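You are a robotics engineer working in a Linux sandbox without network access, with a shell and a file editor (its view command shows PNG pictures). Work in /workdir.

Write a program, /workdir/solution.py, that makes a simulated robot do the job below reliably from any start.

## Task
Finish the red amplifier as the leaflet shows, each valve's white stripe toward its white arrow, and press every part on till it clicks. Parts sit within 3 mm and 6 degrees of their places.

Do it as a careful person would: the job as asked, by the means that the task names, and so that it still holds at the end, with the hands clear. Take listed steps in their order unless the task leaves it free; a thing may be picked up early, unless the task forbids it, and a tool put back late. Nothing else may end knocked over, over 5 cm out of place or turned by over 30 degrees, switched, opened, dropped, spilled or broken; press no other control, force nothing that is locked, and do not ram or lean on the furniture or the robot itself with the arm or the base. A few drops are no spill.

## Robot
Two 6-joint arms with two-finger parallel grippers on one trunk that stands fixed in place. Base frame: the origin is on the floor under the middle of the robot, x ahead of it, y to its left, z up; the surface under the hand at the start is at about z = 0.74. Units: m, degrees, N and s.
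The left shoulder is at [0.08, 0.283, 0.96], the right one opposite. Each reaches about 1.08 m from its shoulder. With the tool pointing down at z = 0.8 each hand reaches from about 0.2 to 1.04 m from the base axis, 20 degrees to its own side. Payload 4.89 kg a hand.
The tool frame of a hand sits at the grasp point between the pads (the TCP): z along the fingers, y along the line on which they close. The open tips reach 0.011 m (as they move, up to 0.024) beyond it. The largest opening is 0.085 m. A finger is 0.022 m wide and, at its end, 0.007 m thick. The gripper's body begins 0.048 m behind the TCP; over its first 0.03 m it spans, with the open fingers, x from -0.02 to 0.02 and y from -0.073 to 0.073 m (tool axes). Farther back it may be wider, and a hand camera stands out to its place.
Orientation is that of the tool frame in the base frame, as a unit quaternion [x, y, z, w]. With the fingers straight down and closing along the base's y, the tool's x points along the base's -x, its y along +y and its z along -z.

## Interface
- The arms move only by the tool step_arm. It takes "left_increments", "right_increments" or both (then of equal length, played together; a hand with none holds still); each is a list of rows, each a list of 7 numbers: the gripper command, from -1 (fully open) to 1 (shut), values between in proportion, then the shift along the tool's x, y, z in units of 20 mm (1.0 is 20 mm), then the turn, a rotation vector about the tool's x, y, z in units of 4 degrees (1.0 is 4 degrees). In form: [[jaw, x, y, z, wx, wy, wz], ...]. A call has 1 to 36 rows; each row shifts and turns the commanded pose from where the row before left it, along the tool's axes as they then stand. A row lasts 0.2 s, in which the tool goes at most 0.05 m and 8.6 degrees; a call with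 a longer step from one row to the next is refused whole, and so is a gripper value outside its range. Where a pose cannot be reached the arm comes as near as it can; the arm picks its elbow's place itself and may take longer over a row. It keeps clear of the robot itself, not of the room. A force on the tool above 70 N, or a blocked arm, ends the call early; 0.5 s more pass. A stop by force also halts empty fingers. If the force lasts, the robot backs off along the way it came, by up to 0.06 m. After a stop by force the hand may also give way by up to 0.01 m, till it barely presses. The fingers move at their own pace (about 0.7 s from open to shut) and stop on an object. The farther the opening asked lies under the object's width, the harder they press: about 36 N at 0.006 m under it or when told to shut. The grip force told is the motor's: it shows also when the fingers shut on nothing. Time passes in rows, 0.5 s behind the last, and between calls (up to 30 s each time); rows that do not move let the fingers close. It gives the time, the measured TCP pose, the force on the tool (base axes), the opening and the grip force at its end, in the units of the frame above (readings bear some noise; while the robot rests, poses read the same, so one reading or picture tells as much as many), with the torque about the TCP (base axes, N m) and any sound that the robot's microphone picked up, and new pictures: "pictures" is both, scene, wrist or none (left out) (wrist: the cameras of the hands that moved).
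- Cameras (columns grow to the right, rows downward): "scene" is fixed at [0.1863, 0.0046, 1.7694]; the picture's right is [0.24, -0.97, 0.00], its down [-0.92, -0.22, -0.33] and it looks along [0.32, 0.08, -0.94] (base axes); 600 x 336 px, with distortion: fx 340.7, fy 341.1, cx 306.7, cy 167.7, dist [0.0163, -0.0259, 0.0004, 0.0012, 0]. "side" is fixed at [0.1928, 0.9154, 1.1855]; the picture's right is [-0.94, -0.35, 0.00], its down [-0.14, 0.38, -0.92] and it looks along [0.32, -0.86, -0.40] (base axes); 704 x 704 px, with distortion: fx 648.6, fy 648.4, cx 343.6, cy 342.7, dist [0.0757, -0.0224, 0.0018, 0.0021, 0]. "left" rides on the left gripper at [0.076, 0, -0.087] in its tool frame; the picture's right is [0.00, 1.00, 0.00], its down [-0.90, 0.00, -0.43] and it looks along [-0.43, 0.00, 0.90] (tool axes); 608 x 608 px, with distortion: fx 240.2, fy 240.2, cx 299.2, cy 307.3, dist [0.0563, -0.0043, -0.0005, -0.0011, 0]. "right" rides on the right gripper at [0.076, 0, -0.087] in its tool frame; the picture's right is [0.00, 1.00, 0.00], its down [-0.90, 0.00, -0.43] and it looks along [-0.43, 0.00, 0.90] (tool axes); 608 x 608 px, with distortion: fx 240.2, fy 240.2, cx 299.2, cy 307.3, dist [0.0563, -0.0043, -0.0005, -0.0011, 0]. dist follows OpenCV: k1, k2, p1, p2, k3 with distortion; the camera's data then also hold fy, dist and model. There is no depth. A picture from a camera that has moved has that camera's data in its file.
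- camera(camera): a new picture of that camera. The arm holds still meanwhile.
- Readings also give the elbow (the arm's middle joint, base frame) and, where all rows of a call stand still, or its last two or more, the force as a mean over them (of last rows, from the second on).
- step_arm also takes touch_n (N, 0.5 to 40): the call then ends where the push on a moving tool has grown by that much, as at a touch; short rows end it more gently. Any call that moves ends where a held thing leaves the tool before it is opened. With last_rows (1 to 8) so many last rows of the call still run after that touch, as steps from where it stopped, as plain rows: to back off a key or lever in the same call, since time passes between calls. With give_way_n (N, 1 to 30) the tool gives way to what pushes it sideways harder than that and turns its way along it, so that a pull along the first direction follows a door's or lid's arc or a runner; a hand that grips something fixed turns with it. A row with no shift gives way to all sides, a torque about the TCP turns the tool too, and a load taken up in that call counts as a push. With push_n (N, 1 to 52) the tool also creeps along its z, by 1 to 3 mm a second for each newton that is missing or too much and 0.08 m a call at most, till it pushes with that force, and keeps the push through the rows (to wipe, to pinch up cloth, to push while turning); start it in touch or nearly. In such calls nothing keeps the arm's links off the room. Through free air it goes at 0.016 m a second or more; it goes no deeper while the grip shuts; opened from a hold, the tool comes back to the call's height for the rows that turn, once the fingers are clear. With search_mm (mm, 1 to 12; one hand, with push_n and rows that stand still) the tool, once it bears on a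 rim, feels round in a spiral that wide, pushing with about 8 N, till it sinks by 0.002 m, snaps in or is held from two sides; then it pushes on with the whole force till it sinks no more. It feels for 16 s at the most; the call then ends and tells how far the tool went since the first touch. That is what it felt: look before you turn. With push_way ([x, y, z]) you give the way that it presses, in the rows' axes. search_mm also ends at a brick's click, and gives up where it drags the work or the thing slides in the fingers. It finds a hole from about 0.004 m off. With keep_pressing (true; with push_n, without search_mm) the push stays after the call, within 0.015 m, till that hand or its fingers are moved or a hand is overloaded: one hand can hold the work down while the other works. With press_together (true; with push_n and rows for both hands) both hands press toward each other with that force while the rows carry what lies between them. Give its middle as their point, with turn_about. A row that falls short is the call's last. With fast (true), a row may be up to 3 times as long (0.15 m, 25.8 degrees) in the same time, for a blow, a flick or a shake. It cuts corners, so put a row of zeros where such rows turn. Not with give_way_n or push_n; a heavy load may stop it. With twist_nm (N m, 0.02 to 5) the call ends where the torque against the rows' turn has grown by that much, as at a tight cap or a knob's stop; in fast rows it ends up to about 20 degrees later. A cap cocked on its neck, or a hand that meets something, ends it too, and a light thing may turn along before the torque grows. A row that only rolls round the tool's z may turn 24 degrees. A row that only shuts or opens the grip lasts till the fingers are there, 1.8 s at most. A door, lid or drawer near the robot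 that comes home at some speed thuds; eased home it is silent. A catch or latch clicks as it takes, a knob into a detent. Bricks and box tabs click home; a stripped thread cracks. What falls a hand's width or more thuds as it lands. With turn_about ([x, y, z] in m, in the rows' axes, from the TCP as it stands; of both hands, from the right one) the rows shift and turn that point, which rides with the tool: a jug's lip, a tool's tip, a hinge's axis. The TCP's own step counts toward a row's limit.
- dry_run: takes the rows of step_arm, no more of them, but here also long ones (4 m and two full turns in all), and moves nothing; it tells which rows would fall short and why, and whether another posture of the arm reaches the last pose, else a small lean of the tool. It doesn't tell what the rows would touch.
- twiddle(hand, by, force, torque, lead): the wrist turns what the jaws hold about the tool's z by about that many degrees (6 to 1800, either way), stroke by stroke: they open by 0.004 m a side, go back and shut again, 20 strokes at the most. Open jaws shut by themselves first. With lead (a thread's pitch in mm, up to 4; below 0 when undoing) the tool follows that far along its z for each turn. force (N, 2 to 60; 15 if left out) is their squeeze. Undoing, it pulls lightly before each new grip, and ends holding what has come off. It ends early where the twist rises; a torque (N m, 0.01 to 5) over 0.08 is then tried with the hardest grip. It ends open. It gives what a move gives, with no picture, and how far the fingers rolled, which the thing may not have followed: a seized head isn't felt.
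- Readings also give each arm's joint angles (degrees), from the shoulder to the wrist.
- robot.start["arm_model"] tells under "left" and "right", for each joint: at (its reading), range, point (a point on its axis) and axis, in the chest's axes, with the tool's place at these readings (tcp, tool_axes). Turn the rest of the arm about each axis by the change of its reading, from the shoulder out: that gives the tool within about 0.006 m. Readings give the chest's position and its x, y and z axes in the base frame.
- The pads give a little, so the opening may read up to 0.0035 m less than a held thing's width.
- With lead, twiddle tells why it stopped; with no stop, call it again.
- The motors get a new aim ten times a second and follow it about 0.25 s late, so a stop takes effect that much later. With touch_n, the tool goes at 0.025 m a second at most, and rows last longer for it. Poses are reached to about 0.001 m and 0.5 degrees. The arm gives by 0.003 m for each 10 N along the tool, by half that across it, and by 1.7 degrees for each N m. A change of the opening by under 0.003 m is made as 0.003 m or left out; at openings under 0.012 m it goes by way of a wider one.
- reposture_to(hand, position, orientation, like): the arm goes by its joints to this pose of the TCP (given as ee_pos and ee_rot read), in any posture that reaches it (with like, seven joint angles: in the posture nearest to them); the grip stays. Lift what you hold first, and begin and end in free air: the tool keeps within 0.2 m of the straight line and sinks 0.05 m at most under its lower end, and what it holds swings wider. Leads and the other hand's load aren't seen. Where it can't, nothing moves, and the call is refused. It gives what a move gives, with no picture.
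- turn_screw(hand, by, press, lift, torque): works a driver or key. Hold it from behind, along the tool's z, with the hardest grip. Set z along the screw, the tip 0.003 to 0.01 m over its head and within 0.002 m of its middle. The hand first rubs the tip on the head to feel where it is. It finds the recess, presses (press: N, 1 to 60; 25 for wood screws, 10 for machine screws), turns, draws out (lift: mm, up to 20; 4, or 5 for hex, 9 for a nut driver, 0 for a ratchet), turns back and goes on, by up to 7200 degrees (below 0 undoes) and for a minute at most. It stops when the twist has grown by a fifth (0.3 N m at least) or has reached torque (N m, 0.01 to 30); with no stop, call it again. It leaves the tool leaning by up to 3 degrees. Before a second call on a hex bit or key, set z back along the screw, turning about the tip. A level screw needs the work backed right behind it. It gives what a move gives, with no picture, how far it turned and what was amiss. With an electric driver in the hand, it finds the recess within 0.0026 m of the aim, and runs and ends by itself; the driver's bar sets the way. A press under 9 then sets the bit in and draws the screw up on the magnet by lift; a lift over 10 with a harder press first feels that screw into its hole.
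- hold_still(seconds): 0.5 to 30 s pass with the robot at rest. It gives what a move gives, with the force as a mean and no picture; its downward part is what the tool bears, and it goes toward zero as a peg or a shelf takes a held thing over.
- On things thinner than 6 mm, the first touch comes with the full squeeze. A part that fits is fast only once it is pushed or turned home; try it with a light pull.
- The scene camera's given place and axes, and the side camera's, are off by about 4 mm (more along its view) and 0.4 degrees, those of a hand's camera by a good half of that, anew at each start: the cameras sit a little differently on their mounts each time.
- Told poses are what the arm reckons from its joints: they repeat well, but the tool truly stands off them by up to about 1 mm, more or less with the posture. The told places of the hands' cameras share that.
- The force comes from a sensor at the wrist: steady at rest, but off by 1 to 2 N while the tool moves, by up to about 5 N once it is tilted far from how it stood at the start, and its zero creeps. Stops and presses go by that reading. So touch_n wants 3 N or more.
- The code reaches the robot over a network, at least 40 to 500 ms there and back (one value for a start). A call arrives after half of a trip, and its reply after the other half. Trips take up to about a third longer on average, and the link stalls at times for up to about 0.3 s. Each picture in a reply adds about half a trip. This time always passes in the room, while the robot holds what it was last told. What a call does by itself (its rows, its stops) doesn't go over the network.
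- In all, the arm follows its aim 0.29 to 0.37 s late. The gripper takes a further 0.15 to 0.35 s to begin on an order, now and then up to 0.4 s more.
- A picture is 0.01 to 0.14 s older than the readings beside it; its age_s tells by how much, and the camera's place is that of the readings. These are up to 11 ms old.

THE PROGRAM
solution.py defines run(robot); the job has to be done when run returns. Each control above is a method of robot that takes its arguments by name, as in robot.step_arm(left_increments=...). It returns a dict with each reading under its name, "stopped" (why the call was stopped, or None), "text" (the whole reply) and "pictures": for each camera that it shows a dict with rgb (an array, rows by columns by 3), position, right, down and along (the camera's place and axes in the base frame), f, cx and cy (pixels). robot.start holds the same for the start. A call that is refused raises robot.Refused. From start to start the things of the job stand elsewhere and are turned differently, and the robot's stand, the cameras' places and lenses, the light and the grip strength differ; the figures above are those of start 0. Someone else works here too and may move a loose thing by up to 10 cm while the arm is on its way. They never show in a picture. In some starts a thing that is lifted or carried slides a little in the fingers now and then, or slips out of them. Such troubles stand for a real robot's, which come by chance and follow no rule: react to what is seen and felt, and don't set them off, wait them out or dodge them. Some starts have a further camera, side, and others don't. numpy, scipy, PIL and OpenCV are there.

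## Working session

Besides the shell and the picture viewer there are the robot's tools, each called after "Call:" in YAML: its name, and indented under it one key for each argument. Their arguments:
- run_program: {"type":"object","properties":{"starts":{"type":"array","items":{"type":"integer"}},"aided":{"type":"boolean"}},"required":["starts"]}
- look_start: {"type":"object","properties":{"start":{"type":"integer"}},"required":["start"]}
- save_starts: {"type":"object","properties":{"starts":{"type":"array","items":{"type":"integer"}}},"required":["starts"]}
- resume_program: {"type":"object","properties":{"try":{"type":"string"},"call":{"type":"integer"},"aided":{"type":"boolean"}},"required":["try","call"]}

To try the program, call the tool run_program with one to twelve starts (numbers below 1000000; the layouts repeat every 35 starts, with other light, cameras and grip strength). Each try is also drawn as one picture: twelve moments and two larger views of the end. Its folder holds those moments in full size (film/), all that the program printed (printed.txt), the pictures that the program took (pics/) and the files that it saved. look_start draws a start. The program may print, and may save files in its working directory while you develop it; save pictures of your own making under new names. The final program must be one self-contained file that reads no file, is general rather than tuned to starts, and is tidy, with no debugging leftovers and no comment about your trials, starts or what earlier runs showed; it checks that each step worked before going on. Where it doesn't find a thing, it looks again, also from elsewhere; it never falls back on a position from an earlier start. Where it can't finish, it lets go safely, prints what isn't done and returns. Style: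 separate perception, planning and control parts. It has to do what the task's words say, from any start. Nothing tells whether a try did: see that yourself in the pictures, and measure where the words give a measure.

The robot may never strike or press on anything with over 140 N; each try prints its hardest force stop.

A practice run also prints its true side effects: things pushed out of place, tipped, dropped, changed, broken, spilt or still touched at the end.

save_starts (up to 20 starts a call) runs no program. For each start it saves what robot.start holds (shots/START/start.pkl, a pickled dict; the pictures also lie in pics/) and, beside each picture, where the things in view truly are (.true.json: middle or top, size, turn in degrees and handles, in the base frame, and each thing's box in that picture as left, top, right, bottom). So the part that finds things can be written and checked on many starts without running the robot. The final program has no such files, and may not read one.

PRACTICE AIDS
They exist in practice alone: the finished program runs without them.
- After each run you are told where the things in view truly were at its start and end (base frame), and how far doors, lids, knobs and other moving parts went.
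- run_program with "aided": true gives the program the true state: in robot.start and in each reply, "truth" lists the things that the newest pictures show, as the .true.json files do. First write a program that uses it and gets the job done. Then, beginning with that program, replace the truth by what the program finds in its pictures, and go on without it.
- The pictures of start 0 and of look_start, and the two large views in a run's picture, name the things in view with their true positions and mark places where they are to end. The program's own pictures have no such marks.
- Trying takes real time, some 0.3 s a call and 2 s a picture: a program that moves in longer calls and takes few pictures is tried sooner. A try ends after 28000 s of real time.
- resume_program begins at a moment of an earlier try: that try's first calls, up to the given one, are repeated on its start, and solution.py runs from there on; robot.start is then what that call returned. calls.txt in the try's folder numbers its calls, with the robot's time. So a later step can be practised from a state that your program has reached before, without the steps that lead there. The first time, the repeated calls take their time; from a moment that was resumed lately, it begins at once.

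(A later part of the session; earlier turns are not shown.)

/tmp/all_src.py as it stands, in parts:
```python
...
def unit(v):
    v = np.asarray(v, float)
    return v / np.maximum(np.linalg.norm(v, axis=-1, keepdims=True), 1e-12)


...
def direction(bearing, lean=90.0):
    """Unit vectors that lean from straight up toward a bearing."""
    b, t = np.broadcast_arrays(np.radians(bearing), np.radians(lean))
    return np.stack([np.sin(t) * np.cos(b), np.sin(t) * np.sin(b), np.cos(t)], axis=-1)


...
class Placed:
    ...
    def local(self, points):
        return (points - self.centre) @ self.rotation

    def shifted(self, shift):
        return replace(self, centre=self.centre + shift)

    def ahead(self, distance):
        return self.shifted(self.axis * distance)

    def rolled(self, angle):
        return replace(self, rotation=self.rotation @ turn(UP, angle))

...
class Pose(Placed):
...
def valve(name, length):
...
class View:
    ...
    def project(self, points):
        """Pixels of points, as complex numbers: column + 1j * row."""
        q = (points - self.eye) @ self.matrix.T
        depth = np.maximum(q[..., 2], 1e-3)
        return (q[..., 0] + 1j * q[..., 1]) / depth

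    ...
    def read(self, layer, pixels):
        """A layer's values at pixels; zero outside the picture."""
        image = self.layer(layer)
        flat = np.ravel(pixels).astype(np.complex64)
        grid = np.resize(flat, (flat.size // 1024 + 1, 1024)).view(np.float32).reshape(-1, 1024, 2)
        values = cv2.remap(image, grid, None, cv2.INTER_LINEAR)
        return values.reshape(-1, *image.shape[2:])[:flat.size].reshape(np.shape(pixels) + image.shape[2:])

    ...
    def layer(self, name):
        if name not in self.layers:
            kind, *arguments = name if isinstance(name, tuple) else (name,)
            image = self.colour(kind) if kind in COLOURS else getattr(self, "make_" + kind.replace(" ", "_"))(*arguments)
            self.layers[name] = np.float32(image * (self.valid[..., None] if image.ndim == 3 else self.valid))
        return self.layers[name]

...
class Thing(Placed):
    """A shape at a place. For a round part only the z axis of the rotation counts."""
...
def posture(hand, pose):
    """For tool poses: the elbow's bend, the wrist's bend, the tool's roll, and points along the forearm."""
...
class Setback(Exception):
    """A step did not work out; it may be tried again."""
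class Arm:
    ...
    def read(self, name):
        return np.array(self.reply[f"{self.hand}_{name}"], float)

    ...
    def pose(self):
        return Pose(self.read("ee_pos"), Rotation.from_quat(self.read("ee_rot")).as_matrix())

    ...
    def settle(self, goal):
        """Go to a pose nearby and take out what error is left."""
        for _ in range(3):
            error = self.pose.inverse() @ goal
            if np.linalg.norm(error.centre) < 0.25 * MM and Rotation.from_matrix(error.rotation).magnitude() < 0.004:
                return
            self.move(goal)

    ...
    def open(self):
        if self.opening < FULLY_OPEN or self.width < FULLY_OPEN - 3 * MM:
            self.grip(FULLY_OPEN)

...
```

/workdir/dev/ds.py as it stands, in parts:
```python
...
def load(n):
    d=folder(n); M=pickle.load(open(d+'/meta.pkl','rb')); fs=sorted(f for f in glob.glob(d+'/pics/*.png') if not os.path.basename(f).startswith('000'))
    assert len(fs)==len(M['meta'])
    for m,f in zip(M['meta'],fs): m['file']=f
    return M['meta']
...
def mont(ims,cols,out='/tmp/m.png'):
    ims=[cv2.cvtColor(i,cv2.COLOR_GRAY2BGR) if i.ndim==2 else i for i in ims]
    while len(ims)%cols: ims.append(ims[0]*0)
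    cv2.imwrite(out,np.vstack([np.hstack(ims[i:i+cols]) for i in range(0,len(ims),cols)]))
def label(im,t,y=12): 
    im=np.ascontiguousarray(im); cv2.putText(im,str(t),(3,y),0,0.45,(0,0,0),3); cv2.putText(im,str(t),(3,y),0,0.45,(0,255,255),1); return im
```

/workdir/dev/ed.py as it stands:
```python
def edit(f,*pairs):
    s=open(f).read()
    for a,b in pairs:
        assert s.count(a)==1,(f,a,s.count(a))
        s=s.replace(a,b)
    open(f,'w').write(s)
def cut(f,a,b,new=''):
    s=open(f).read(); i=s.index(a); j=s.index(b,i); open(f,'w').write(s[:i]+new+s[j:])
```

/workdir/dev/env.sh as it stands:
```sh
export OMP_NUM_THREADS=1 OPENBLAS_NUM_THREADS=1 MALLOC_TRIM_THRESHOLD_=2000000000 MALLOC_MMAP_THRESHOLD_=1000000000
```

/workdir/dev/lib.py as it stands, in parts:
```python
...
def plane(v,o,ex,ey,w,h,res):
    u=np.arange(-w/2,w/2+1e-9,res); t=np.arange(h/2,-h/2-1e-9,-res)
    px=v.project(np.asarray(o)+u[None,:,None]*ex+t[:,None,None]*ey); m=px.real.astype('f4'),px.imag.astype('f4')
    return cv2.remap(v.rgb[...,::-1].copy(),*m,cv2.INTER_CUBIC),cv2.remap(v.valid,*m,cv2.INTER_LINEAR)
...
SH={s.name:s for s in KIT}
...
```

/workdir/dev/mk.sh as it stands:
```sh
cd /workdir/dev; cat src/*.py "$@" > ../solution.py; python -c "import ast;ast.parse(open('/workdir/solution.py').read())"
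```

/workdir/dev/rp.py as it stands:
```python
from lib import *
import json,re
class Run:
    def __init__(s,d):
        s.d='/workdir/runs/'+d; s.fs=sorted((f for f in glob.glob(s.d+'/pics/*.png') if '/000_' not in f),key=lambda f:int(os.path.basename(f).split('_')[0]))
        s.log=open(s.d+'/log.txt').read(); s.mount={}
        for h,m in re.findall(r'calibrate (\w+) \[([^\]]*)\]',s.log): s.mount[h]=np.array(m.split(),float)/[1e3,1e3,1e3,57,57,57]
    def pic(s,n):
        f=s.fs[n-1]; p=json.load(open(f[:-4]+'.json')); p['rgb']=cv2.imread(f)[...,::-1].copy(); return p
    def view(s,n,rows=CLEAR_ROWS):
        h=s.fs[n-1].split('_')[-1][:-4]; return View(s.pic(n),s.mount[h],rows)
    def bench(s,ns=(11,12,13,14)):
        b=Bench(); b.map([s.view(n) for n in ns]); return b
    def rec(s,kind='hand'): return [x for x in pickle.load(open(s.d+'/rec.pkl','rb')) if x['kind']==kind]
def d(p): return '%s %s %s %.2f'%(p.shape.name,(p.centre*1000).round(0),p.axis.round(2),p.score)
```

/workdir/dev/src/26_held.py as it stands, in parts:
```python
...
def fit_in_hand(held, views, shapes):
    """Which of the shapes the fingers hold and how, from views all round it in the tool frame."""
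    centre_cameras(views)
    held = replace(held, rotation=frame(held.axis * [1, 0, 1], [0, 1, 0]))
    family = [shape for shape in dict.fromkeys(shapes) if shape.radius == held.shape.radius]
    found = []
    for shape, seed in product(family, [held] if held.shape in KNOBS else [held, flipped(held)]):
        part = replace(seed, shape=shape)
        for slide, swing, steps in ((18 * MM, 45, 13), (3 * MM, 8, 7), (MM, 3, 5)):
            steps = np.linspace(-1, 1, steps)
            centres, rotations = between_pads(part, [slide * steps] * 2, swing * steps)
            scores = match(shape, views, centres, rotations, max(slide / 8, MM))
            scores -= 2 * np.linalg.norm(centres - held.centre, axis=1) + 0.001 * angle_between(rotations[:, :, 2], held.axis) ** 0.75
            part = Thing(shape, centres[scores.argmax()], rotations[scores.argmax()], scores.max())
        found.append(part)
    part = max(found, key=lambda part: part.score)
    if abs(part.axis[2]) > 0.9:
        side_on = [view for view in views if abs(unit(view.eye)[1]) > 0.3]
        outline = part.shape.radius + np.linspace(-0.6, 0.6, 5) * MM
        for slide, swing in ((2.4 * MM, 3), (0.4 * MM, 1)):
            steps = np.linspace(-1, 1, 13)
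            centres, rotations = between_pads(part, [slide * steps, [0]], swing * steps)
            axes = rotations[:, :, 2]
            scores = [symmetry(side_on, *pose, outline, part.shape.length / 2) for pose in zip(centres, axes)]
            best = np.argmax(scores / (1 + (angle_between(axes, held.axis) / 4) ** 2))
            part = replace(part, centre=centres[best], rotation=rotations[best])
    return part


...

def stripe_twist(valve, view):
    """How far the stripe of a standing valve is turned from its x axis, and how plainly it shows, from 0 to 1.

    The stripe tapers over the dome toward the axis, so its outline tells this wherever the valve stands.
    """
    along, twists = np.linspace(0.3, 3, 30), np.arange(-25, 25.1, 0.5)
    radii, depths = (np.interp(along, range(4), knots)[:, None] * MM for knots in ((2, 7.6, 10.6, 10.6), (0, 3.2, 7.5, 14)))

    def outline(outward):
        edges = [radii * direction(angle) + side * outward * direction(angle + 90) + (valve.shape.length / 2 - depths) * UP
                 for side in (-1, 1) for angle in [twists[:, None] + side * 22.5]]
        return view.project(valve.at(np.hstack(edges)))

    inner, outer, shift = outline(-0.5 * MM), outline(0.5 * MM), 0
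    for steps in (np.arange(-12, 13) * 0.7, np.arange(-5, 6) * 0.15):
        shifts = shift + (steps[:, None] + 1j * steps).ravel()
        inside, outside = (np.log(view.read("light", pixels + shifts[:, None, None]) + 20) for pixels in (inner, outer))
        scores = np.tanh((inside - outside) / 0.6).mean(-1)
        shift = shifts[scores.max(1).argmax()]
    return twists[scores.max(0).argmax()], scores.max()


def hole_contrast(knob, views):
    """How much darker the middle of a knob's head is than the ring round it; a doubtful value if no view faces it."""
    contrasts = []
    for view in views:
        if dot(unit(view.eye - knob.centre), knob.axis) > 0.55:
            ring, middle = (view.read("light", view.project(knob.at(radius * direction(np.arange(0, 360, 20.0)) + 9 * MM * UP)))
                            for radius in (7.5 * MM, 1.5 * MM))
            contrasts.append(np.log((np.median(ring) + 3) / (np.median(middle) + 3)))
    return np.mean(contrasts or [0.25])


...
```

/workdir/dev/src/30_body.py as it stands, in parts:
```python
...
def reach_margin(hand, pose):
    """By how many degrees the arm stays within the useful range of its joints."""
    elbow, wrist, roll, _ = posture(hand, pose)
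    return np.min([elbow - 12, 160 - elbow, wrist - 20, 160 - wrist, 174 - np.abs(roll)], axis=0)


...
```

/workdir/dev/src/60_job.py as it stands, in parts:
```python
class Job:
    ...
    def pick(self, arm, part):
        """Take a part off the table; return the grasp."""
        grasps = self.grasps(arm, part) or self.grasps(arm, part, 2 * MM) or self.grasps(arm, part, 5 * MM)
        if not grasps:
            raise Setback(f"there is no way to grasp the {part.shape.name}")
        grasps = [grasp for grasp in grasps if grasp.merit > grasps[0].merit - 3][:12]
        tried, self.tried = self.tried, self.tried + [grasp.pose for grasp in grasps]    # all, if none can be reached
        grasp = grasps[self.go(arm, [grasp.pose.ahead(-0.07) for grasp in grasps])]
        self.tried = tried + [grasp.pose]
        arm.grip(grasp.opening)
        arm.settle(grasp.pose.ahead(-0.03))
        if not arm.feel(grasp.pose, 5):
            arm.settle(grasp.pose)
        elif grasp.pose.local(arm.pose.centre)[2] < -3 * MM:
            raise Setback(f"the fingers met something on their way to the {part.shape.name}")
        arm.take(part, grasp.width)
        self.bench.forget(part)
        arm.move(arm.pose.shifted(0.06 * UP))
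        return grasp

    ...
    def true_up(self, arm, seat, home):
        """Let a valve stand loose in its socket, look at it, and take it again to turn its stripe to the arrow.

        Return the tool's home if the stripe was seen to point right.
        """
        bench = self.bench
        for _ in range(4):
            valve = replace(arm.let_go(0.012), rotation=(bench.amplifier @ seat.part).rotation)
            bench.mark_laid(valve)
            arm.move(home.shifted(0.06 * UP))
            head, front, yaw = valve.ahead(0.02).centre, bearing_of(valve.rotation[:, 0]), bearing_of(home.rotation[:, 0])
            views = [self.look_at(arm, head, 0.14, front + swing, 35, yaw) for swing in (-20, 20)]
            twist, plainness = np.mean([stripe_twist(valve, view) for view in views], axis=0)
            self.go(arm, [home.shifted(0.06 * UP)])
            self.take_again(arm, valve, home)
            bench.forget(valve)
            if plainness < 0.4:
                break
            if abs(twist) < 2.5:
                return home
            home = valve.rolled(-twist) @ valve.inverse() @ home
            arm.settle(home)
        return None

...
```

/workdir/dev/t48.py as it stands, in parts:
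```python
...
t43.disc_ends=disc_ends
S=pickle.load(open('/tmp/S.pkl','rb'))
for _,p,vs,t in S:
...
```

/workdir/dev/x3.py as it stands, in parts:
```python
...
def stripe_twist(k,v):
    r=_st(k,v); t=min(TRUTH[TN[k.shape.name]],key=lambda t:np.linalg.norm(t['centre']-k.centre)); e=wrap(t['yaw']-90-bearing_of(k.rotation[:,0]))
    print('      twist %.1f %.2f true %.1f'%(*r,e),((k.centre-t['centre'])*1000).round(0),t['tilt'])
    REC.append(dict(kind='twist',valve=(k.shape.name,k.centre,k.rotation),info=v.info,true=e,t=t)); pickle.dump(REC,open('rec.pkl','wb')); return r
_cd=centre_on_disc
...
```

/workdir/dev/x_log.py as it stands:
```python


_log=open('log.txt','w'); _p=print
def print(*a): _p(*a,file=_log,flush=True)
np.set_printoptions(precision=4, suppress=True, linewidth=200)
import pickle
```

```bash
cd /workdir/dev; . ./env.sh; cat > t61.py <<'E'
from rp import *
import pickle
p=Pose(np.array([0.2348, 0.2619, 0.7796]),Rotation.from_quat([0.712, -0.697, -0.059, 0.064]).as_matrix())
print(posture('left',p)[:3],posture('left',p.ahead(0.012))[:3],p.axis)
s=pickle.load(open('/workdir/shots/0/start.pkl','rb'))
for h in HANDS: print([j['range'] for j in s['arm_model'][h]['joints']] if 'joints' in s['arm_model'][h] else s['arm_model'][h])
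E
python t61.py; grep -B6 "no clear way" ../runs/031_start{32,17,28}/log.txt | cut -c24-220; sed -n '722,836p' ../runs/031_start28/calls.txt | awk '{print $4}' | uniq -c
```

```text
(np.float64(159.02404641706175), np.float64(88.5223703312419), np.float64(96.70659154451042)) (np.float64(160.07181021583375), np.float64(88.50908895886015), np.float64(96.78290542685404)) [-0.1732 -0.0089 -0.9849]
{'at': [-8.41, 18.74, 0.0, 80.09, 98.77, 89.98, -8.37], 'range': [[-170.0, 170.0], [-95.0, 112.0], [0.0, 0.0], [2.0, 164.0], [-66.0, 273.0], [-170.0, 170.0], [-175.0, 175.0]], 'point': [[0.06, 0.42, 0.0], [0.0802, 0.2835, 0.0], [0.0802, 0.2835, 0.0], [0.1961, 0.433, 0.4025], [0.5793, 0.4897, 0.3423], [0.5978, 0.364, 0.3423], [0.6967, 0.3786, 0.2423]], 'axis': [[0.0, 0.0, -1.0], [-0.1462, 0.9893, 0.0], [0.0, 0.0, 0.0], [-0.1462, 0.9893, 0.0], [0.1462, -0.9893, 0.0], [0.9893, 0.1462, -0.0009], [0.0009, 0.0004, 1.0]], 'slides': [False, False, False, False, False, False, False], 'tcp': [0.6966, 0.3786, 0.1002], 'tool_axes': [[-1.0, -0.0006, 0.0009], [-0.0006, 1.0, -0.0004], [-0.0009, -0.0004, -1.0]]}
{'at': [8.28, 16.51, 0.0, 79.73, 96.28, 90.01, 8.24], 'range': [[-170.0, 170.0], [-95.0, 112.0], [0.0, 0.0], [2.0, 164.0], [-66.0, 273.0], [-170.0, 170.0], [-175.0, 175.0]], 'point': [[0.06, -0.42, 0.0], [0.0401, -0.2834, 0.0], [0.0401, -0.2834, 0.0], [0.1785, -0.3957, 0.4075], [0.5642, -0.3396, 0.3648], [0.5459, -0.2139, 0.3648], [0.6449, -0.1995, 0.2649]], 'axis': [[0.0, 0.0, 1.0], [-0.144, 0.9896, 0.0], [0.0, 0.0, 0.0], [-0.144, 0.9896, 0.0], [0.144, -0.9896, 0.0], [-0.9896, -0.144, -0.0007], [0.0007, -0.0002, -1.0]], 'slides': [False, False, False, False, False, False, False], 'tcp': [0.645, -0.1995, 0.1229], 'tool_axes': [[-1.0, -0.0007, -0.0007], [-0.0007, 1.0, -0.0002], [0.0007, -0.0002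, -1.0]]}
.txt-      ! call 790 snap 
.txt-      feel 30.0 False [ 1.1 -0.5  8.2] [-3. -4. 18.]
.txt-  [776-794 p122 t1701] fit True left tall shield
.txt-The left tall shield is fitted.
.txt-  [794-807 p126 t1716] search volume knob 0 tone knob 0.53 | jack adapter 0.51 | volume knob 0.42
.txt-  [807-819 p129 t1754] look_closely left volume knob [ 358.9 -301.6  755.9] [-0.59  0.09  0.8 ] 0.72 err [ 0.9  0.4 -1.1] tilt 33 yaw 133.0
.txt:Setback: the left arm found no clear way.

.txt-      ! call 676 snap stopped in row 8 (right hand): the force on the tool changed by as much as was asked; the commanded pose now lies on the row's lin
.txt-      feel 30.0 True [-0.2 -0.1 14.1] [-0. -0.  3.]
.txt-  [663-678 p109 t1196] fit True left tall shield
.txt-The left tall shield is fitted.
.txt-  [678-691 p113 t1207] search volume knob 0 volume knob 0.67 | tone knob 0.54 | jack adapter 0.53
.txt-  [691-703 p116 t1235] look_closely left volume knob [ 390.2 -362.   755.2] [-0.56 -0.03  0.83] 0.71 err [ 0.2 -0.  -0.8] tilt 30 yaw -48.0
.txt:Setback: the left arm found no clear way.

.txt-      feel 4 True [0.  0.4 1.5] [-0. -1.  2.]
.txt-      ! call 713 snap stopped in row 8 (right hand): the force on the tool changed by as much as was asked; the commanded pose now lies on the row's lin
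.txt-      feel 30.0 True [-0.5  0.2 14. ] [-3. -1.  2.]
.txt-  [700-715 p139 t1483] fit True right tall shield
.txt-The right tall shield is fitted.
.txt-  [715-727 p142 t1503] look_closely left NOT tall shield [838.7 308.  752.6] [0.93 0.03 0.37] 0.16 err [502.7 115.  -17.4] tilt 90 yaw -7.0
.txt:Setback: the left arm found no clear way.
      1 dry_run
      1 step_arm
      1 camera
      1 dry_run
      1 step_arm
      1 camera
    108 dry_run
      1 step_arm
```

```bash
cd /workdir/dev; . ./env.sh; python - <<'E'
from ed import *
edit('src/30_body.py',('''    """By how many degrees the arm stays within the useful range of its joints."""
    elbow, wrist, roll, _ = posture(hand, pose)
    return np.min([elbow - 12, 160 - elbow, wrist - 20, 160 - wrist, 174 - np.abs(roll)], axis=0)
''','''    """By how many degrees the arm stays within the useful range of its joints and off the other shoulder."""
    elbow, wrist, roll, links = posture(hand, pose)
    off_shoulder = np.linalg.norm(links[..., 0, :] - [0.08, -0.283 * SIDE[hand], 0.96], axis=-1) - 0.28
    return np.min([elbow - 12, 157 - elbow, wrist - 20, 160 - wrist, 173 - np.abs(roll), 150 * off_shoulder], axis=0)
'''))
edit('src/26_held.py',('''        found.append(part)
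    part = max(found, key=lambda part: part.score)
''','''        found.append(part)
    part = max(found, key=lambda part: part.score + 0.04 * (part.shape is held.shape))
'''))
edit('src/60_job.py',('''            arm.settle(grasp.pose)
        elif grasp.pose.local(arm.pose.centre)[2] < -3 * MM:
            raise Setback(f"the fingers met something on their way to the {part.shape.name}")
''','''            arm.settle(grasp.pose)
        if np.linalg.norm(grasp.pose.centre - arm.pose.centre) > 3 * MM:
            raise Setback(f"the fingers did not get round the {part.shape.name}")
'''))
E
cat > tw.py <<'E'
from rp import *
def samples(pats=('031_*',)):
    out=[]
    for p in pats:
      for f in sorted(glob.glob('/workdir/runs/'+p+'/rec.pkl')):
        r=Run(f.split('/')[-2])
        for x in r.rec('twist'):
            v=r.view(x['info']['n']); k=Thing(SH[x['valve'][0]],*x['valve'][1:]); out.append((f.split('/')[-2][4:],k,v,x['true'],x['t']))
    return out
def crop(k,v,res=0.12*MM,w=0.034,h=0.05,z=0.019):
    c=k.ahead(k.shape.length/2-z).centre; e=unit(v.eye-c); ex=unit(np.cross(UP,e)); ey=np.cross(e,ex)
    im,_=plane(v,c,ex,ey,w,h,res); return im.clip(0,255).astype(np.uint8),(c,ex,ey)
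if __name__=='__main__':
    S=samples(); ims=[]
    for i in (0,1,6,7,18,19,22,23,26,27,38,39):
        n,k,v,t,_=S[i]; im,_=crop(k,v,0.15*MM); ims.append(label(im,'%s %.1f/%.1f'%(n,stripe_twist(k,v)[0],t)))
    mont(ims,6)
E
python tw.py
```

```text
(no output)
```

View /tmp/m.png

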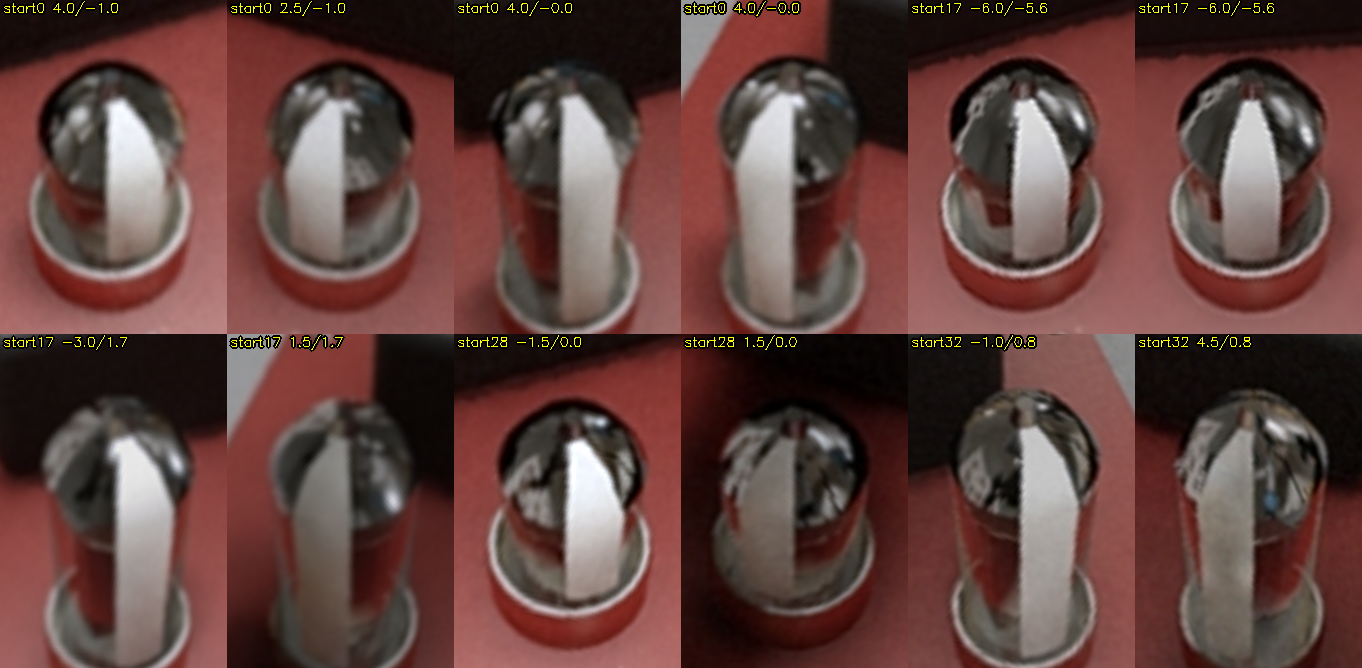

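```bash
cd /workdir/dev; . ./env.sh; cat > tw2.py <<'E'
from tw import *
import sys
try: S=pickle.load(open('/tmp/S.pkl','rb'))
except Exception:
    S=[(n,(k.shape.name,k.centre,k.rotation),v,t,T) for n,k,v,t,T in samples()]
    for s in S: s[2].layer('light'); s[2].layers={'light':s[2].layers['light']}
    pickle.dump(S,open('/tmp/S.pkl','wb'))
S=[(n,Thing(SH[k[0]],*k[1:]),v,t,T) for n,k,v,t,T in S]
def profile(valve,K,low):
    L=valve.shape.length; 
    R=np.array([*K[0],K[0][-1]]); D=np.array([*K[1],min(low,L/MM-23)])
    s=np.append(0,np.cumsum(np.hypot(np.diff(R),np.diff(D)))); u=np.arange(0.8,s[-1],0.5)
    return np.interp(u,s,R)*MM,np.interp(u,s,D)*MM
def edges(valve,view,K,low,twist,shift=0,tilt=(0,0)):
    r,dp=profile(valve,K,low); out=[]
    for side in (-1,1):
        a=twist+side*22.5
        p=r[:,None]*direction(a)+(valve.shape.length/2-dp)[:,None]*UP+dp[:,None]*np.array([*tilt,0])
        px=view.project(valve.at(p))+shift; n=1j*np.gradient(px); n/=np.abs(n)
        o=view.project(valve.at(p+side*MM*direction(a+90)))+shift-px
        n*=np.sign((o/n).real.sum()); out.append((px,n))
    return np.concatenate([o[0] for o in out]),np.concatenate([o[1] for o in out])
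def fit(valve,views,K=((2,7.6,10.6),(0,3.2,7.5)),low=30,wt=1.0,wg=1.0,gam=1.0,sig=0.5,c=0.25,ret=False):
    # coarse
    tws=np.arange(-24,25,3.); steps=np.arange(-12,13)*0.7; sh=(steps[:,None]+1j*steps).ravel(); tot=0; best=[]
    for v in views:
        E=[edges(valve,v,K,14,t) for t in tws]; P=np.array([e[0] for e in E]); N=np.array([e[1] for e in E])
        a,b=(np.log(v.read('light',P+s*N+sh[:,None,None])+20) for s in (-0.9,0.9)); sc=np.tanh((a-b)/0.6).mean(-1)
        tot=tot+sc.max(0); best.append(sh[sc.argmax(0)])
    i=tot.argmax(); x=np.array([tws[i],0,0,0]+[q for b in best for q in (b[i].real,b[i].imag)])
    def model(x): 
        E=[edges(valve,v,K,low,x[0],x[4+2*j]+1j*x[5+2*j],x[2:4]/57) for j,v in enumerate(views)]
        return [(p+x[1]*n,n) for p,n in E]
    t=np.arange(-3,3.01,0.1)
    for it in range(4):
        F=[]
        for v,(p,n) in zip(views,model(x)):
            L=(v.read('light',p[:,None]+t*n[:,None])/255)**gam
            g=-gaussian_filter(L,(1,sig/0.1),(0,1),mode='nearest')*10
            g=np.maximum(g,0); j=(g*np.exp(-0.5*(t/1.2)**2)).argmax(1)
            w=np.exp(-0.5*((t-t[j][:,None])/0.7)**2)*g**2; e=(w*t).sum(1)/(w.sum(1)+1e-12)
            st=g[np.arange(len(p)),j]; F.append((p+e*n,n,np.sqrt(np.minimum(st/np.percentile(st,70),1))))
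        def res(x):
            gaps=np.concatenate([((p-f)/n).real*w for (p,_),(f,n,w) in zip(model(x),F)])
            return np.concatenate([gaps/(1+(gaps/c)**2)**0.35,[wg*x[1]],wt*x[2:4]])
        R=least_squares(res,x); x=R.x
    return (x,F,model(x),R.cost) if ret else x
def ev(**kw):
    E=[];X=[]
    for a,b in zip(S[::2],S[1::2]):
        x=fit(a[1],[a[2],b[2]],**kw); E.append(x[0]-a[3]); X.append(x[:4])
    E=np.array(E); print(kw,'rms %.2f mean %.2f'%(np.sqrt((E**2).mean()),E.mean()),E.round(1)); return np.array(X)
if __name__=='__main__':
    print(ev().round(2)); ev(wt=0.3); ev(wt=5); ev(low=16); ev(low=50); ev(gam=2.2); ev(gam=0.5); ev(c=0.15); ev(c=0.5)
E
time python tw2.py
```

```text
Traceback (most recent call last):
  File "/workdir/dev/tw2.py", line 8, in <module>
    S=[(n,Thing(SH[k[0]],*k[1:]),v,t,T) for n,k,v,t,T in S]
                                            ^^^^^^^^^
ValueError: not enough values to unpack (expected 5, got 4)

real	0m6.498s
user	0m1.359s
sys	0m5.001s
```

```bash
cd /workdir/dev; . ./env.sh; sed -i 's#/tmp/S.pkl#/tmp/S_tw.pkl#g' tw2.py; time python tw2.py
```

```text
{} rms 0.52 mean -0.07 [-0.3 -0.2 -0.7 -0.5 -0.3 -0.4 -0.1 -0.2 -0.3  1.   0.5 -0.8  0.1 -1.2 -0.4  0.3  0.4  0.6 -0.6 -0.1  0.1  0.1  0.9  0.3]
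[[-1.26  0.41  0.44  0.19]
 [-5.17  0.35  0.42  0.12]
 [-2.71  0.39  0.38 -0.09]
 [-0.54  0.46  0.01 -0.01]
 [-3.34  0.47  0.    0.02]
 [-0.45  0.46  0.07 -0.01]
 [-5.16  0.45 -0.16 -0.27]
 [-1.26  0.46  0.02 -0.18]
 [-4.34  0.4   0.03  0.06]
 [-4.57  0.18  0.12  0.04]
 [ 0.93  0.21  0.34 -0.1 ]
 [ 0.92  0.4  -0.17 -0.06]
 [-0.53  0.22  0.07  0.31]
 [-1.22  0.28  0.11  0.13]
 [ 0.62  0.25  0.02  0.02]
 [ 0.29  0.31  0.02 -0.07]
 [-3.72  0.13  0.32 -0.53]
 [-0.51  0.17  0.2  -0.46]
 [ 0.33  0.29  0.27 -0.08]
 [ 0.74  0.33 -0.06 -0.22]
 [-1.99  0.28  0.57 -0.14]
 [ 0.22  0.34  0.29 -0.48]
 [ 2.95  0.35  0.31 -0.4 ]
 [-0.68  0.36  0.3  -0.14]]
{'wt': 0.3} rms 0.53 mean -0.05 [-0.2 -0.3 -0.6 -0.5 -0.3 -0.4 -0.1 -0.2 -0.3  1.   0.6 -0.8  0.  -1.1 -0.4  0.3  0.5  0.8 -0.5 -0.1  0.2  0.1  0.9  0.3]
{'wt': 5} rms 0.51 mean -0.10 [-0.2 -0.  -0.7 -0.5 -0.3 -0.4 -0.3 -0.3 -0.2  1.1  0.4 -0.8  0.3 -1.1 -0.4  0.2 -0.1  0.3 -0.6 -0.2  0.2  0.1  0.9  0.3]
{'low': 16} rms 0.41 mean 0.00 [ 0.4  0.3 -0.3 -0.  -0.1  0.  -0.   0.1 -0.1  1.1  0.1 -0.4  0.1 -1.1  0.1  0.3  0.1  0.2 -0.7 -0.  -0.4 -0.2  0.2  0.5]
{'low': 50} rms 0.64 mean -0.06 [-0.3 -0.2 -0.7 -1.1 -0.6 -0.4  0.1 -0.5 -0.3  1.   0.5 -0.7  0.2 -1.2 -0.7  0.4  0.4  0.6 -0.4 -0.1  0.1  0.6  1.4  0.6]
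{'gam': 2.2} rms 0.47 mean -0.04 [-0.1 -0.1 -0.6 -0.6 -0.4 -0.4 -0.1 -0.2  0.   1.   0.4 -0.6 -0.  -1.1 -0.2  0.1  0.5  0.6 -0.5  0.1  0.2  0.1  0.7  0.2]
{'gam': 0.5} rms 0.61 mean -0.11 [-0.3 -0.3 -0.9 -0.4 -0.4 -0.5 -0.3 -0.5 -0.5  1.1  0.8 -0.9  0.1 -1.1 -0.6  0.5  0.4  0.6 -0.7 -0.3 -0.1  0.1  1.1  0.5]
{'c': 0.15} rms 0.55 mean -0.09 [-0.3 -0.1 -0.8 -0.7 -0.3 -0.4 -0.1 -0.3 -0.2  1.   0.4 -0.8  0.1 -1.3 -0.5  0.2  0.4  0.7 -0.7 -0.2  0.1  0.2  0.9  0.2]
{'c': 0.5} rms 0.51 mean -0.02 [-0.3 -0.3 -0.5 -0.4 -0.4 -0.3 -0.1 -0.  -0.3  1.   0.6 -0.6  0.  -1.1 -0.4  0.4  0.5  0.5 -0.5  0.   0.2  0.2  0.9  0.5]
real	2m32.476s
user	2m35.502s
sys	0m1.916s
```

```bash
cd /workdir/dev; . ./env.sh; python - <<'E'
from ed import *
cut('src/26_held.py','def stripe_twist','def hole_contrast','''def stripe_edges(valve, view, twist):
    """Pixels along both edges of a valve's stripe, from near its tip down over the dome, and their outward normals."""
    radii, depths = (np.interp(np.linspace(0.1, 3, 40), range(4), knots)[:, None] * MM
                     for knots in ((2, 7.6, 10.6, 10.6), (0, 3.2, 7.5, 16)))
    sides = np.array([[-1], [1]])
    pixels = view.project(valve.at(radii * direction(twist + 22.5 * sides) + (valve.shape.length / 2 - depths) * UP))
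    along = np.gradient(pixels, axis=1)
    return pixels.ravel(), (-1j * sides * along / np.abs(along)).ravel()


def steepest_fall(view, pixels, normals):
    """Near each pixel: where the light falls most steeply along its normal, and a weight for how steeply."""
    steps = np.arange(-30, 31) / 10
    light = view.read("light", pixels[:, None] + steps * normals[:, None])
    fall = np.maximum(-gaussian_filter(light, (1, 5), (0, 1), mode="nearest"), 1e-6)
    peak = steps[np.argmax(fall * np.exp(-(steps / 1.7) ** 2), axis=1)]
    weights = fall ** 2 * np.exp(-(steps - peak[:, None]) ** 2)
    steepness = weights.max(1) / np.percentile(weights.max(1), 70)
    return pixels + normals * (weights @ steps) / weights.sum(1), np.minimum(steepness, 1) ** 0.25


def stripe_twist(valve, views):
    """How far the stripe of a standing valve is turned from its x axis, and how plainly it shows, from 0 to 1.

    The stripe tapers over the dome toward the axis, so its outline tells this wherever the valve stands.
    """
    twists, steps = np.arange(-24, 25, 3.0), np.arange(-12, 13) * 0.7
    shifts, scores = (steps[:, None] + 1j * steps).ravel(), []
    for view in views:
        pixels, normals = np.stack([stripe_edges(valve, view, twist) for twist in twists], axis=1)
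        inside, outside = (view.read("light", pixels + way * normals + shifts[:, None, None]) + 20 for way in (-0.9, 0.9))
        scores.append(np.tanh(np.log(inside / outside) / 0.6).mean(-1))
    best = np.max(scores, axis=1).sum(0).argmax()
    scores = np.array(scores)[:, :, best]

    def outlines(x):    # x holds the twist, the stripe's glare in pixels, and each view's shift
        edges = [stripe_edges(valve, view, x[0]) for view in views]
        return [(pixels + x[1] * normals + complex(*shift), normals)
                for (pixels, normals), shift in zip(edges, np.reshape(x[2:], (-1, 2)))]

    x = np.array([twists[best], 0, *shifts[scores.argmax(1)].view(float)])
    for _ in range(4):
        falls = [steepest_fall(view, *outline) for view, outline in zip(views, outlines(x))]

        def misfit(x):
            gaps = np.concatenate([((pixels - found) / normals).real * weights
                                   for (pixels, normals), (found, weights) in zip(outlines(x), falls)])
            return np.append(gaps / (1 + (gaps / 0.25) ** 2) ** 0.35, x[1])

        x = least_squares(misfit, x, max_nfev=20).x
    return x[0], scores.max(1).mean()


''')
edit('src/60_job.py',("np.mean([stripe_twist(valve, view) for view in views], axis=0)","stripe_twist(valve, views)"),("abs(twist) < 2.5","abs(twist) < 2.2"))
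edit('x3.py',("info=v.info,true=e","info=[w.info for w in v],true=e"))
edit('tw.py',("""            v=r.view(x['info']['n']); k=Thing(SH[x['valve'][0]],*x['valve'][1:]); out.append((f.split('/')[-2][4:],k,v,x['true'],x['t']))""","""          for info in x['info'] if isinstance(x['info'],list) else [x['info']]:
            v=r.view(info['n']); k=Thing(SH[x['valve'][0]],*x['valve'][1:]); out.append((f.split('/')[-2][4:],k,v,x['true'],x['t']))"""))
E
cat > tw3.py <<'E'
from tw2 import *
t=time.time()
R=np.array([stripe_twist(a[1],[a[2],b[2]]) for a,b in zip(S[::2],S[1::2])]); E=R[:,0]-[a[3] for a in S[::2]]
print(E.round(1),E.std(),R[:,1].round(2),time.time()-t)
for off in (-18,12,20,40,90):
    R=np.array([stripe_twist(a[1].rolled(float(off)).shifted(np.array([1,-1,1])*MM),[a[2],b[2]]) for a,b in zip(S[::2],S[1::2])]); E=R[:,0]+off-[a[3] for a in S[::2]]
    print(off,E.round(1),R[:,1].round(2).max())
E
python tw3.py
```

```text
[ 0.6  0.4 -0.2  0.2  0.1 -0.1 -0.2 -0.1 -0.   1.   0.  -0.3  0.1 -0.9  0.   0.2 -0.5 -0.2 -0.8  0.  -0.5 -0.9 -0.1  0.4] 0.4434073323043373 [0.73 0.72 0.73 0.74 0.73 0.78 0.79 0.78 0.78 0.9  0.87 0.73 0.87 0.77 0.79 0.87 0.71 0.74 0.78 0.78 0.84 0.81 0.82 0.83] 10.27564287185669
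-18 [ 0.6  0.4 -0.   0.1 -0.1 -0.2 -0.3 -0.2 -0.1  1.   0.2 -0.4  0.4 -0.9  0.   0.2 -1.  -0.8 -0.9 -0.1 -0.4 -1.5 -0.3  0.2] 0.91
12 [ 0.6  0.4 -0.   0.1 -0.1 -0.2 -0.3 -0.2 -0.1  1.   0.2 -0.4  0.4 -0.9  0.   0.2 -1.  -0.8 -0.9 -0.1 -0.4 -1.5 -0.3  0.2] 0.91
20 [ 0.6  0.5 -0.   0.2 -0.  -0.2 -0.3 -0.2 -0.1  1.   0.2 -0.4  0.4 -0.9  0.1  0.2 -1.  -0.8 -0.9 -0.1 -0.4 -1.5 -0.3  0.3] 0.9
40 [ 0.9  0.7  0.2  0.4  0.1  0.1 -0.   0.   0.1  1.   0.3 -0.2  0.4 -0.8  0.1  0.3 14.1 -1.  -0.8 -0.  -0.1 -1.1 -0.2  0.4] 0.73
90 [105.3 108.2 105.5  88.   93.1  79.4  80.6  78.8  80.8  82.5 102.7  72.2  68.   77.9 106.5  65.   87.8  76.8  81.5 102.7 115.8 101.4  99.6 107.4] 0.59
```

```bash
cd /workdir/dev; . ./env.sh; sed -i 's/if plainness < 0.4:/if plainness < 0.5:/' src/60_job.py; sh mk.sh x_log.py x3.py; nproc; free -g; cat /sys/fs/cgroup/memory.max /sys/fs/cgroup/cpu.max 2>/dev/null; df -h /workdir | tail -1; du -sh /workdir/runs
```

```text
1
               total        used        free      shared  buff/cache   available
Mem:               3           0           3           0           0           3
Swap:              0           0           0
/dev/vda        252G  5.6G   76G   7% /
3.4G	/workdir/runs
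```

Call:
run_program:
  starts: [13,33,2,7,10,12]
  aided: true

```text
start 13: the program ran to its end; ended at 1712 s after 822 calls; force stops 0; side effects: none; picture: runs/033_start13/film.png
truly, at the start (base frame, m): headphone amplifier middle [0.714, -0.125, 0.784], turned -146.0 degrees; short valve middle [0.829, 0.134, 0.771], turned -143.0 degrees; tall valve middle [0.787, 0.19, 0.782], turned -143.0 degrees; tall valve middle [0.871, 0.078, 0.782], turned -143.0 degrees; short valve shield middle [0.807, 0.057, 0.77], turned 163.0 degrees; tall valve shield middle [0.706, 0.134, 0.77], turned 47.0 degrees; tall valve shield middle [0.895, 0.273, 0.756], turned -147.0 degrees; volume knob middle [0.44, -0.22, 0.759], turned 141.0 degrees; tone knob middle [0.451, -0.136, 0.759], turned -44.0 degrees; jack adapter middle [0.502, -0.213, 0.779], turned -129.0 degrees; valve board middle [0.801, 0.113, 0.747], turned -143.0 degrees; knob board middle [0.447, -0.169, 0.761], turned -129.0 degrees; recorder foot joint middle [0.961, 0.354, 0.762], turned -135.0 degrees; amplifier leaflet middle [0.874, -0.324, 0.873], turned -144.0 degrees; recorder middle joint middle [0.97, 0.451, 0.76], turned -135.0 degrees
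truly, at the end (base frame, m): headphone amplifier middle [0.714, -0.125, 0.784], turned -146.0 degrees; short valve middle [0.718, -0.131, 0.801], turned -147.0 degrees; tall valve middle [0.665, -0.167, 0.812], turned -146.0 degrees; tall valve middle [0.771, -0.095, 0.812], turned -146.0 degrees; short valve shield middle [0.718, -0.131, 0.808], turned -146.0 degrees; tall valve shield middle [0.771, -0.095, 0.819], turned -146.0 degrees; tall valve shield middle [0.665, -0.167, 0.819], turned 169.0 degrees; volume knob middle [0.738, -0.047, 0.794], turned 170.0 degrees; tone knob middle [0.685, -0.083, 0.794], turned -41.0 degrees; jack adapter middle [0.633, -0.119, 0.782], turned -175.0 degrees

start 33: the program ran to its end; ended at 1551 s after 865 calls; force stops 0; side effects: none; picture: runs/033_start33/film.png
truly, at the start (base frame, m): headphone amplifier middle [0.554, 0.075, 0.784], turned -17.0 degrees; short valve middle [0.378, 0.265, 0.75], turned 131.0 degrees; tall valve middle [0.375, 0.356, 0.75], turned -90.0 degrees; tall valve middle [0.387, 0.313, 0.775], turned -163.0 degrees; short valve shield middle [0.523, 0.372, 0.77], turned -119.0 degrees; tall valve shield middle [0.556, 0.211, 0.764], turned -168.0 degrees; tall valve shield middle [0.498, 0.212, 0.756], turned -97.0 degrees; volume knob middle [0.452, -0.076, 0.757], turned 149.0 degrees; tone knob middle [0.588, -0.176, 0.754], turned -123.0 degrees; jack adapter middle [0.54, -0.13, 0.779], turned -81.0 degrees; knob board middle [0.471, -0.14, 0.761], turned -81.0 degrees; recorder foot joint middle [0.43, 0.58, 0.762], turned -90.0 degrees; valve board middle [0.505, 0.305, 0.747], turned -90.0 degrees; recorder middle joint middle [0.367, 0.655,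 0.76], turned -90.0 degrees; recorder rest middle [0.4, 0.655, 0.746], turned -90.0 degrees; amplifier leaflet middle [0.825, 0.148, 0.873], turned -96.0 degrees
truly, at the end (base frame, m): headphone amplifier middle [0.554, 0.075, 0.784], turned -17.0 degrees; short valve middle [0.556, 0.082, 0.801], turned -16.0 degrees; tall valve middle [0.617, 0.063, 0.811], turned -18.0 degrees; tall valve middle [0.495, 0.101, 0.812], turned -16.0 degrees; short valve shield middle [0.556, 0.082, 0.808], turned 132.0 degrees; tall valve shield middle [0.495, 0.101, 0.819], turned -18.0 degrees; tall valve shield middle [0.617, 0.063, 0.819], turned 118.0 degrees; volume knob middle [0.477, 0.046, 0.794], turned 163.0 degrees; tone knob middle [0.538, 0.027, 0.794], turned 178.0 degrees; jack adapter middle [0.6, 0.007, 0.782], turned -121.0 degrees; recorder foot joint middle [0.43, 0.58, 0.762], turned -90.0 degrees; recorder middle joint middle [0.367, 0.655, 0.76], turned -90.0 degrees; recorder rest middle [0.4, 0.655, 0.746], turned -90.0 degrees; recorder head joint middle [0.43, 0.697, 0.763], turned -90.0 degrees; valve board middle [0.505, 0.305, 0.747], turned -90.0 degrees; recorder case middle [0.585, 0.66, 0.749], turned -90.0 degrees

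start 2: the program ran to its end; ended at 1668 s after 898 calls; force stops 0; side effects: none; picture: runs/033_start2/film.png
truly, at the start (base frame, m): headphone amplifier middle [0.398, -0.024, 0.784], turned 27.0 degrees; short valve middle [0.492, 0.293, 0.75], turned 65.0 degrees; tall valve middle [0.391, 0.294, 0.75], turned 171.0 degrees; tall valve middle [0.525, 0.24, 0.782], turned -90.0 degrees; short valve shield middle [0.256, 0.243, 0.756], turned 17.0 degrees; tall valve shield middle [0.46, 0.227, 0.77], turned 54.0 degrees; tall valve shield middle [0.544, 0.194, 0.77], turned 175.0 degrees; volume knob middle [0.365, -0.255, 0.759], turned -89.0 degrees; tone knob middle [0.326, -0.324, 0.752], turned -67.0 degrees; jack adapter middle [0.524, -0.277, 0.779], turned -95.0 degrees; knob board middle [0.454, -0.272, 0.761], turned -95.0 degrees; recorder case middle [0.535, 0.56, 0.749], turned -90.0 degrees; amplifier leaflet middle [0.759, -0.027, 0.873], turned -101.0 degrees; recorder foot joint middle [0.38, 0.48, 0.762], turned -90.0 degrees; recorder head joint middle [0.38, 0.597, 0.763], turned -90.0 degrees; recorder rest middle [0.35, 0.555, 0.746], turned -90.0 degrees
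truly, at the end (base frame, m): headphone amplifier middle [0.398, -0.024, 0.784], turned 27.0 degrees; short valve middle [0.395, -0.018, 0.801], turned 25.0 degrees; tall valve middle [0.453, 0.01, 0.812], turned 25.0 degrees; tall valve middle [0.338, -0.047, 0.811], turned 28.0 degrees; short valve shield middle [0.395, -0.018, 0.808], turned 115.0 degrees; tall valve shield middle [0.338, -0.047, 0.819], turned 117.0 degrees; tall valve shield middle [0.453, 0.01, 0.819], turned 11.0 degrees; volume knob middle [0.364, -0.099, 0.794], turned 117.0 degrees; tone knob middle [0.421, -0.07, 0.794], turned 72.0 degrees; jack adapter middle [0.479, -0.041, 0.782], turned 24.0 degrees; recorder foot joint middle [0.38, 0.48, 0.762], turned -90.0 degrees; recorder head joint middle [0.38, 0.597, 0.763], turned -90.0 degrees; recorder middle joint middle [0.317, 0.555, 0.76], turned -90.0 degrees; recorder rest middle [0.35, 0.555, 0.746], turned -90.0 degrees; recorder case middle [0.535, 0.56, 0.749], turned -90.0 degrees; knob board middle [0.454, -0.272, 0.761], turned -95.0 degrees

start 7: the program ran to its end; ended at 1648 s after 854 calls; force stops 0; side effects: none; picture: runs/033_start7/film.png
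truly, at the start (base frame, m): headphone amplifier middle [0.538, -0.059, 0.784], turned 87.0 degrees; short valve middle [0.482, 0.288, 0.75], turned 166.0 degrees; tall valve middle [0.337, 0.289, 0.75], turned -26.0 degrees; tall valve middle [0.422, 0.279, 0.75], turned 72.0 degrees; short valve shield middle [0.409, 0.129, 0.77], turned 135.0 degrees; tall valve shield middle [0.358, 0.128, 0.77], turned 22.0 degrees; tall valve shield middle [0.585, 0.264, 0.756], turned 120.0 degrees; volume knob middle [0.423, -0.217, 0.759], turned 59.0 degrees; tone knob middle [0.488, -0.328, 0.754], turned -143.0 degrees; jack adapter middle [0.546, -0.258, 0.779], turned -90.0 degrees; knob board middle [0.476, -0.258, 0.761], turned -90.0 degrees; recorder case middle [0.535, 0.56, 0.749], turned -90.0 degrees; amplifier leaflet middle [0.774, 0.057, 0.873], turned -93.0 degrees; valve board middle [0.441, 0.191, 0.747], turned -90.0 degrees; recorder foot joint middle [0.38, 0.48, 0.762], turned -90.0 degrees; recorder head joint middle [0.38, 0.597, 0.763], turned -90.0 degrees
truly, at the end (base frame, m): headphone amplifier middle [0.538, -0.059, 0.784], turned 87.0 degrees; short valve middle [0.531, -0.058, 0.801], turned 86.0 degrees; tall valve middle [0.528, -0.122, 0.812], turned 87.0 degrees; tall valve middle [0.534, 0.006, 0.812], turned 86.0 degrees; short valve shield middle [0.531, -0.058, 0.808], turned 147.0 degrees; tall valve shield middle [0.528, -0.122, 0.819], turned 28.0 degrees; tall valve shield middle [0.534, 0.006, 0.819], turned 117.0 degrees; volume knob middle [0.586, -0.125, 0.794], turned 58.0 degrees; tone knob middle [0.589, -0.061, 0.794], turned -109.0 degrees; jack adapter middle [0.592, 0.003, 0.782], turned -84.0 degrees;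 recorder foot joint middle [0.38, 0.48, 0.762], turned -90.0 degrees; recorder head joint middle [0.38, 0.597, 0.763], turned -90.0 degrees; recorder middle joint middle [0.317, 0.555, 0.76], turned -90.0 degrees; recorder rest middle [0.35, 0.555, 0.746], turned -90.0 degrees; recorder case middle [0.535, 0.56, 0.749], turned -90.0 degrees; knob board middle [0.476, -0.258, 0.761], turned -90.0 degrees

start 10: the program ran to its end; ended at 1605 s after 802 calls; force stops 0; side effects: none; picture: runs/033_start10/film.png
truly, at the start (base frame, m): headphone amplifier middle [0.428, -0.074, 0.784], turned 104.0 degrees; short valve middle [0.441, 0.194, 0.771], turned -91.0 degrees; tall valve middle [0.371, 0.195, 0.782], turned -91.0 degrees; tall valve middle [0.58, 0.144, 0.75], turned 83.0 degrees; short valve shield middle [0.515, 0.2, 0.77], turned 46.0 degrees; tall valve shield middle [0.437, 0.143, 0.77], turned 73.0 degrees; tall valve shield middle [0.363, 0.121, 0.77], turned 62.0 degrees; volume knob middle [0.377, -0.342, 0.759], turned -77.0 degrees; tone knob middle [0.374, -0.268, 0.759], turned -59.0 degrees; jack adapter middle [0.459, -0.286, 0.779], turned -85.0 degrees; valve board middle [0.441, 0.159, 0.747], turned -91.0 degrees; amplifier leaflet middle [0.739, -0.103, 0.873], turned -96.0 degrees; recorder foot joint middle [0.38, 0.43, 0.762], turned -90.0 degrees; knob board middle [0.389, -0.292, 0.761], turned -85.0 degrees; recorder case middle [0.535, 0.51, 0.749], turned -90.0 degrees; recorder rest middle [0.35, 0.505, 0.746], turned -90.0 degrees
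truly, at the end (base frame, m): headphone amplifier middle [0.428, -0.074, 0.784], turned 103.0 degrees; short valve middle [0.421, -0.075, 0.801], turned 102.0 degrees; tall valve middle [0.406, -0.013, 0.812], turned 102.0 degrees; tall valve middle [0.436, -0.138, 0.812], turned 102.0 degrees; short valve shield middle [0.421, -0.075, 0.808], turned 103.0 degrees; tall valve shield middle [0.436, -0.138, 0.819], turned 118.0 degrees; tall valve shield middle [0.406, -0.013, 0.819], turned -122.0 degrees; volume knob middle [0.492, -0.124, 0.794], turned -76.0 degrees; tone knob middle [0.477, -0.062, 0.794], turned 27.0 degrees; jack adapter middle [0.462, 0.0, 0.782], turned 114.0 degrees; recorder foot joint middle [0.38, 0.43, 0.762], turned -90.0 degrees; recorder head joint middle [0.38, 0.547, 0.763], turned -90.0 degrees; recorder middle joint middle [0.317, 0.505, 0.76], turned -90.0 degrees; recorder rest middle [0.35, 0.505, 0.746], turned -90.0 degrees; recorder case middle [0.535, 0.51, 0.749], turned -90.0 degrees; knob board middle [0.388, -0.292, 0.761], turned -85.0 degrees

start 12: the program ran to its end; ended at 2182 s after 1137 calls; force stops 0; side effects: none; picture: runs/033_start12/film.png
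truly, at the start (base frame, m): headphone amplifier middle [0.462, 0.039, 0.784], turned 169.0 degrees; short valve middle [0.396, 0.222, 0.75], turned -168.0 degrees; tall valve middle [0.577, 0.153, 0.75], turned 10.0 degrees; tall valve middle [0.383, 0.295, 0.75], turned -175.0 degrees; short valve shield middle [0.456, 0.335, 0.77], turned -92.0 degrees; tall valve shield middle [0.641, 0.357, 0.756], turned 3.0 degrees; tall valve shield middle [0.562, 0.332, 0.77], turned -116.0 degrees; volume knob middle [0.491, -0.143, 0.755], turned -96.0 degrees; tone knob middle [0.482, -0.24, 0.759], turned -179.0 degrees; jack adapter middle [0.59, -0.231, 0.779], turned -99.0 degrees; valve board middle [0.517, 0.283, 0.747], turned -79.0 degrees; recorder foot joint middle [0.43, 0.53, 0.762], turned -90.0 degrees; knob board middle [0.521, -0.22, 0.761], turned -99.0 degrees; amplifier leaflet middle [0.797, -0.02, 0.873], turned -101.0 degrees; recorder case middle [0.585, 0.61, 0.749], turned -90.0 degrees; recorder rest middle [0.4, 0.605, 0.746], turned -90.0 degrees
truly, at the end (base frame, m): headphone amplifier middle [0.462, 0.039, 0.784], turned 169.0 degrees; short valve middle [0.461, 0.032, 0.801], turned 168.0 degrees; tall valve middle [0.524, 0.02, 0.812], turned 170.0 degrees; tall valve middle [0.398, 0.044, 0.812], turned 168.0 degrees; short valve shield middle [0.461, 0.032, 0.808], turned -130.0 degrees; tall valve shield middle [0.524, 0.02, 0.819], turned 64.0 degrees; tall valve shield middle [0.398, 0.044, 0.819], turned -161.0 degrees; volume knob middle [0.535, 0.077, 0.794], turned 49.0 degrees; tone knob middle [0.472, 0.089, 0.794], turned 94.0 degrees; jack adapter middle [0.409, 0.101, 0.782], turned 51.0 degrees; recorder foot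 joint middle [0.43, 0.53, 0.762], turned -90.0 degrees; recorder middle joint middle [0.367, 0.605, 0.76], turned -90.0 degrees; recorder head joint middle [0.43, 0.647, 0.763], turned -90.0 degrees; recorder rest middle [0.4, 0.605, 0.746], turned -90.0 degrees; recorder case middle [0.585, 0.61, 0.749], turned -90.0 degrees; valve board middle [0.518, 0.283, 0.747], turned -79.0 degrees
```

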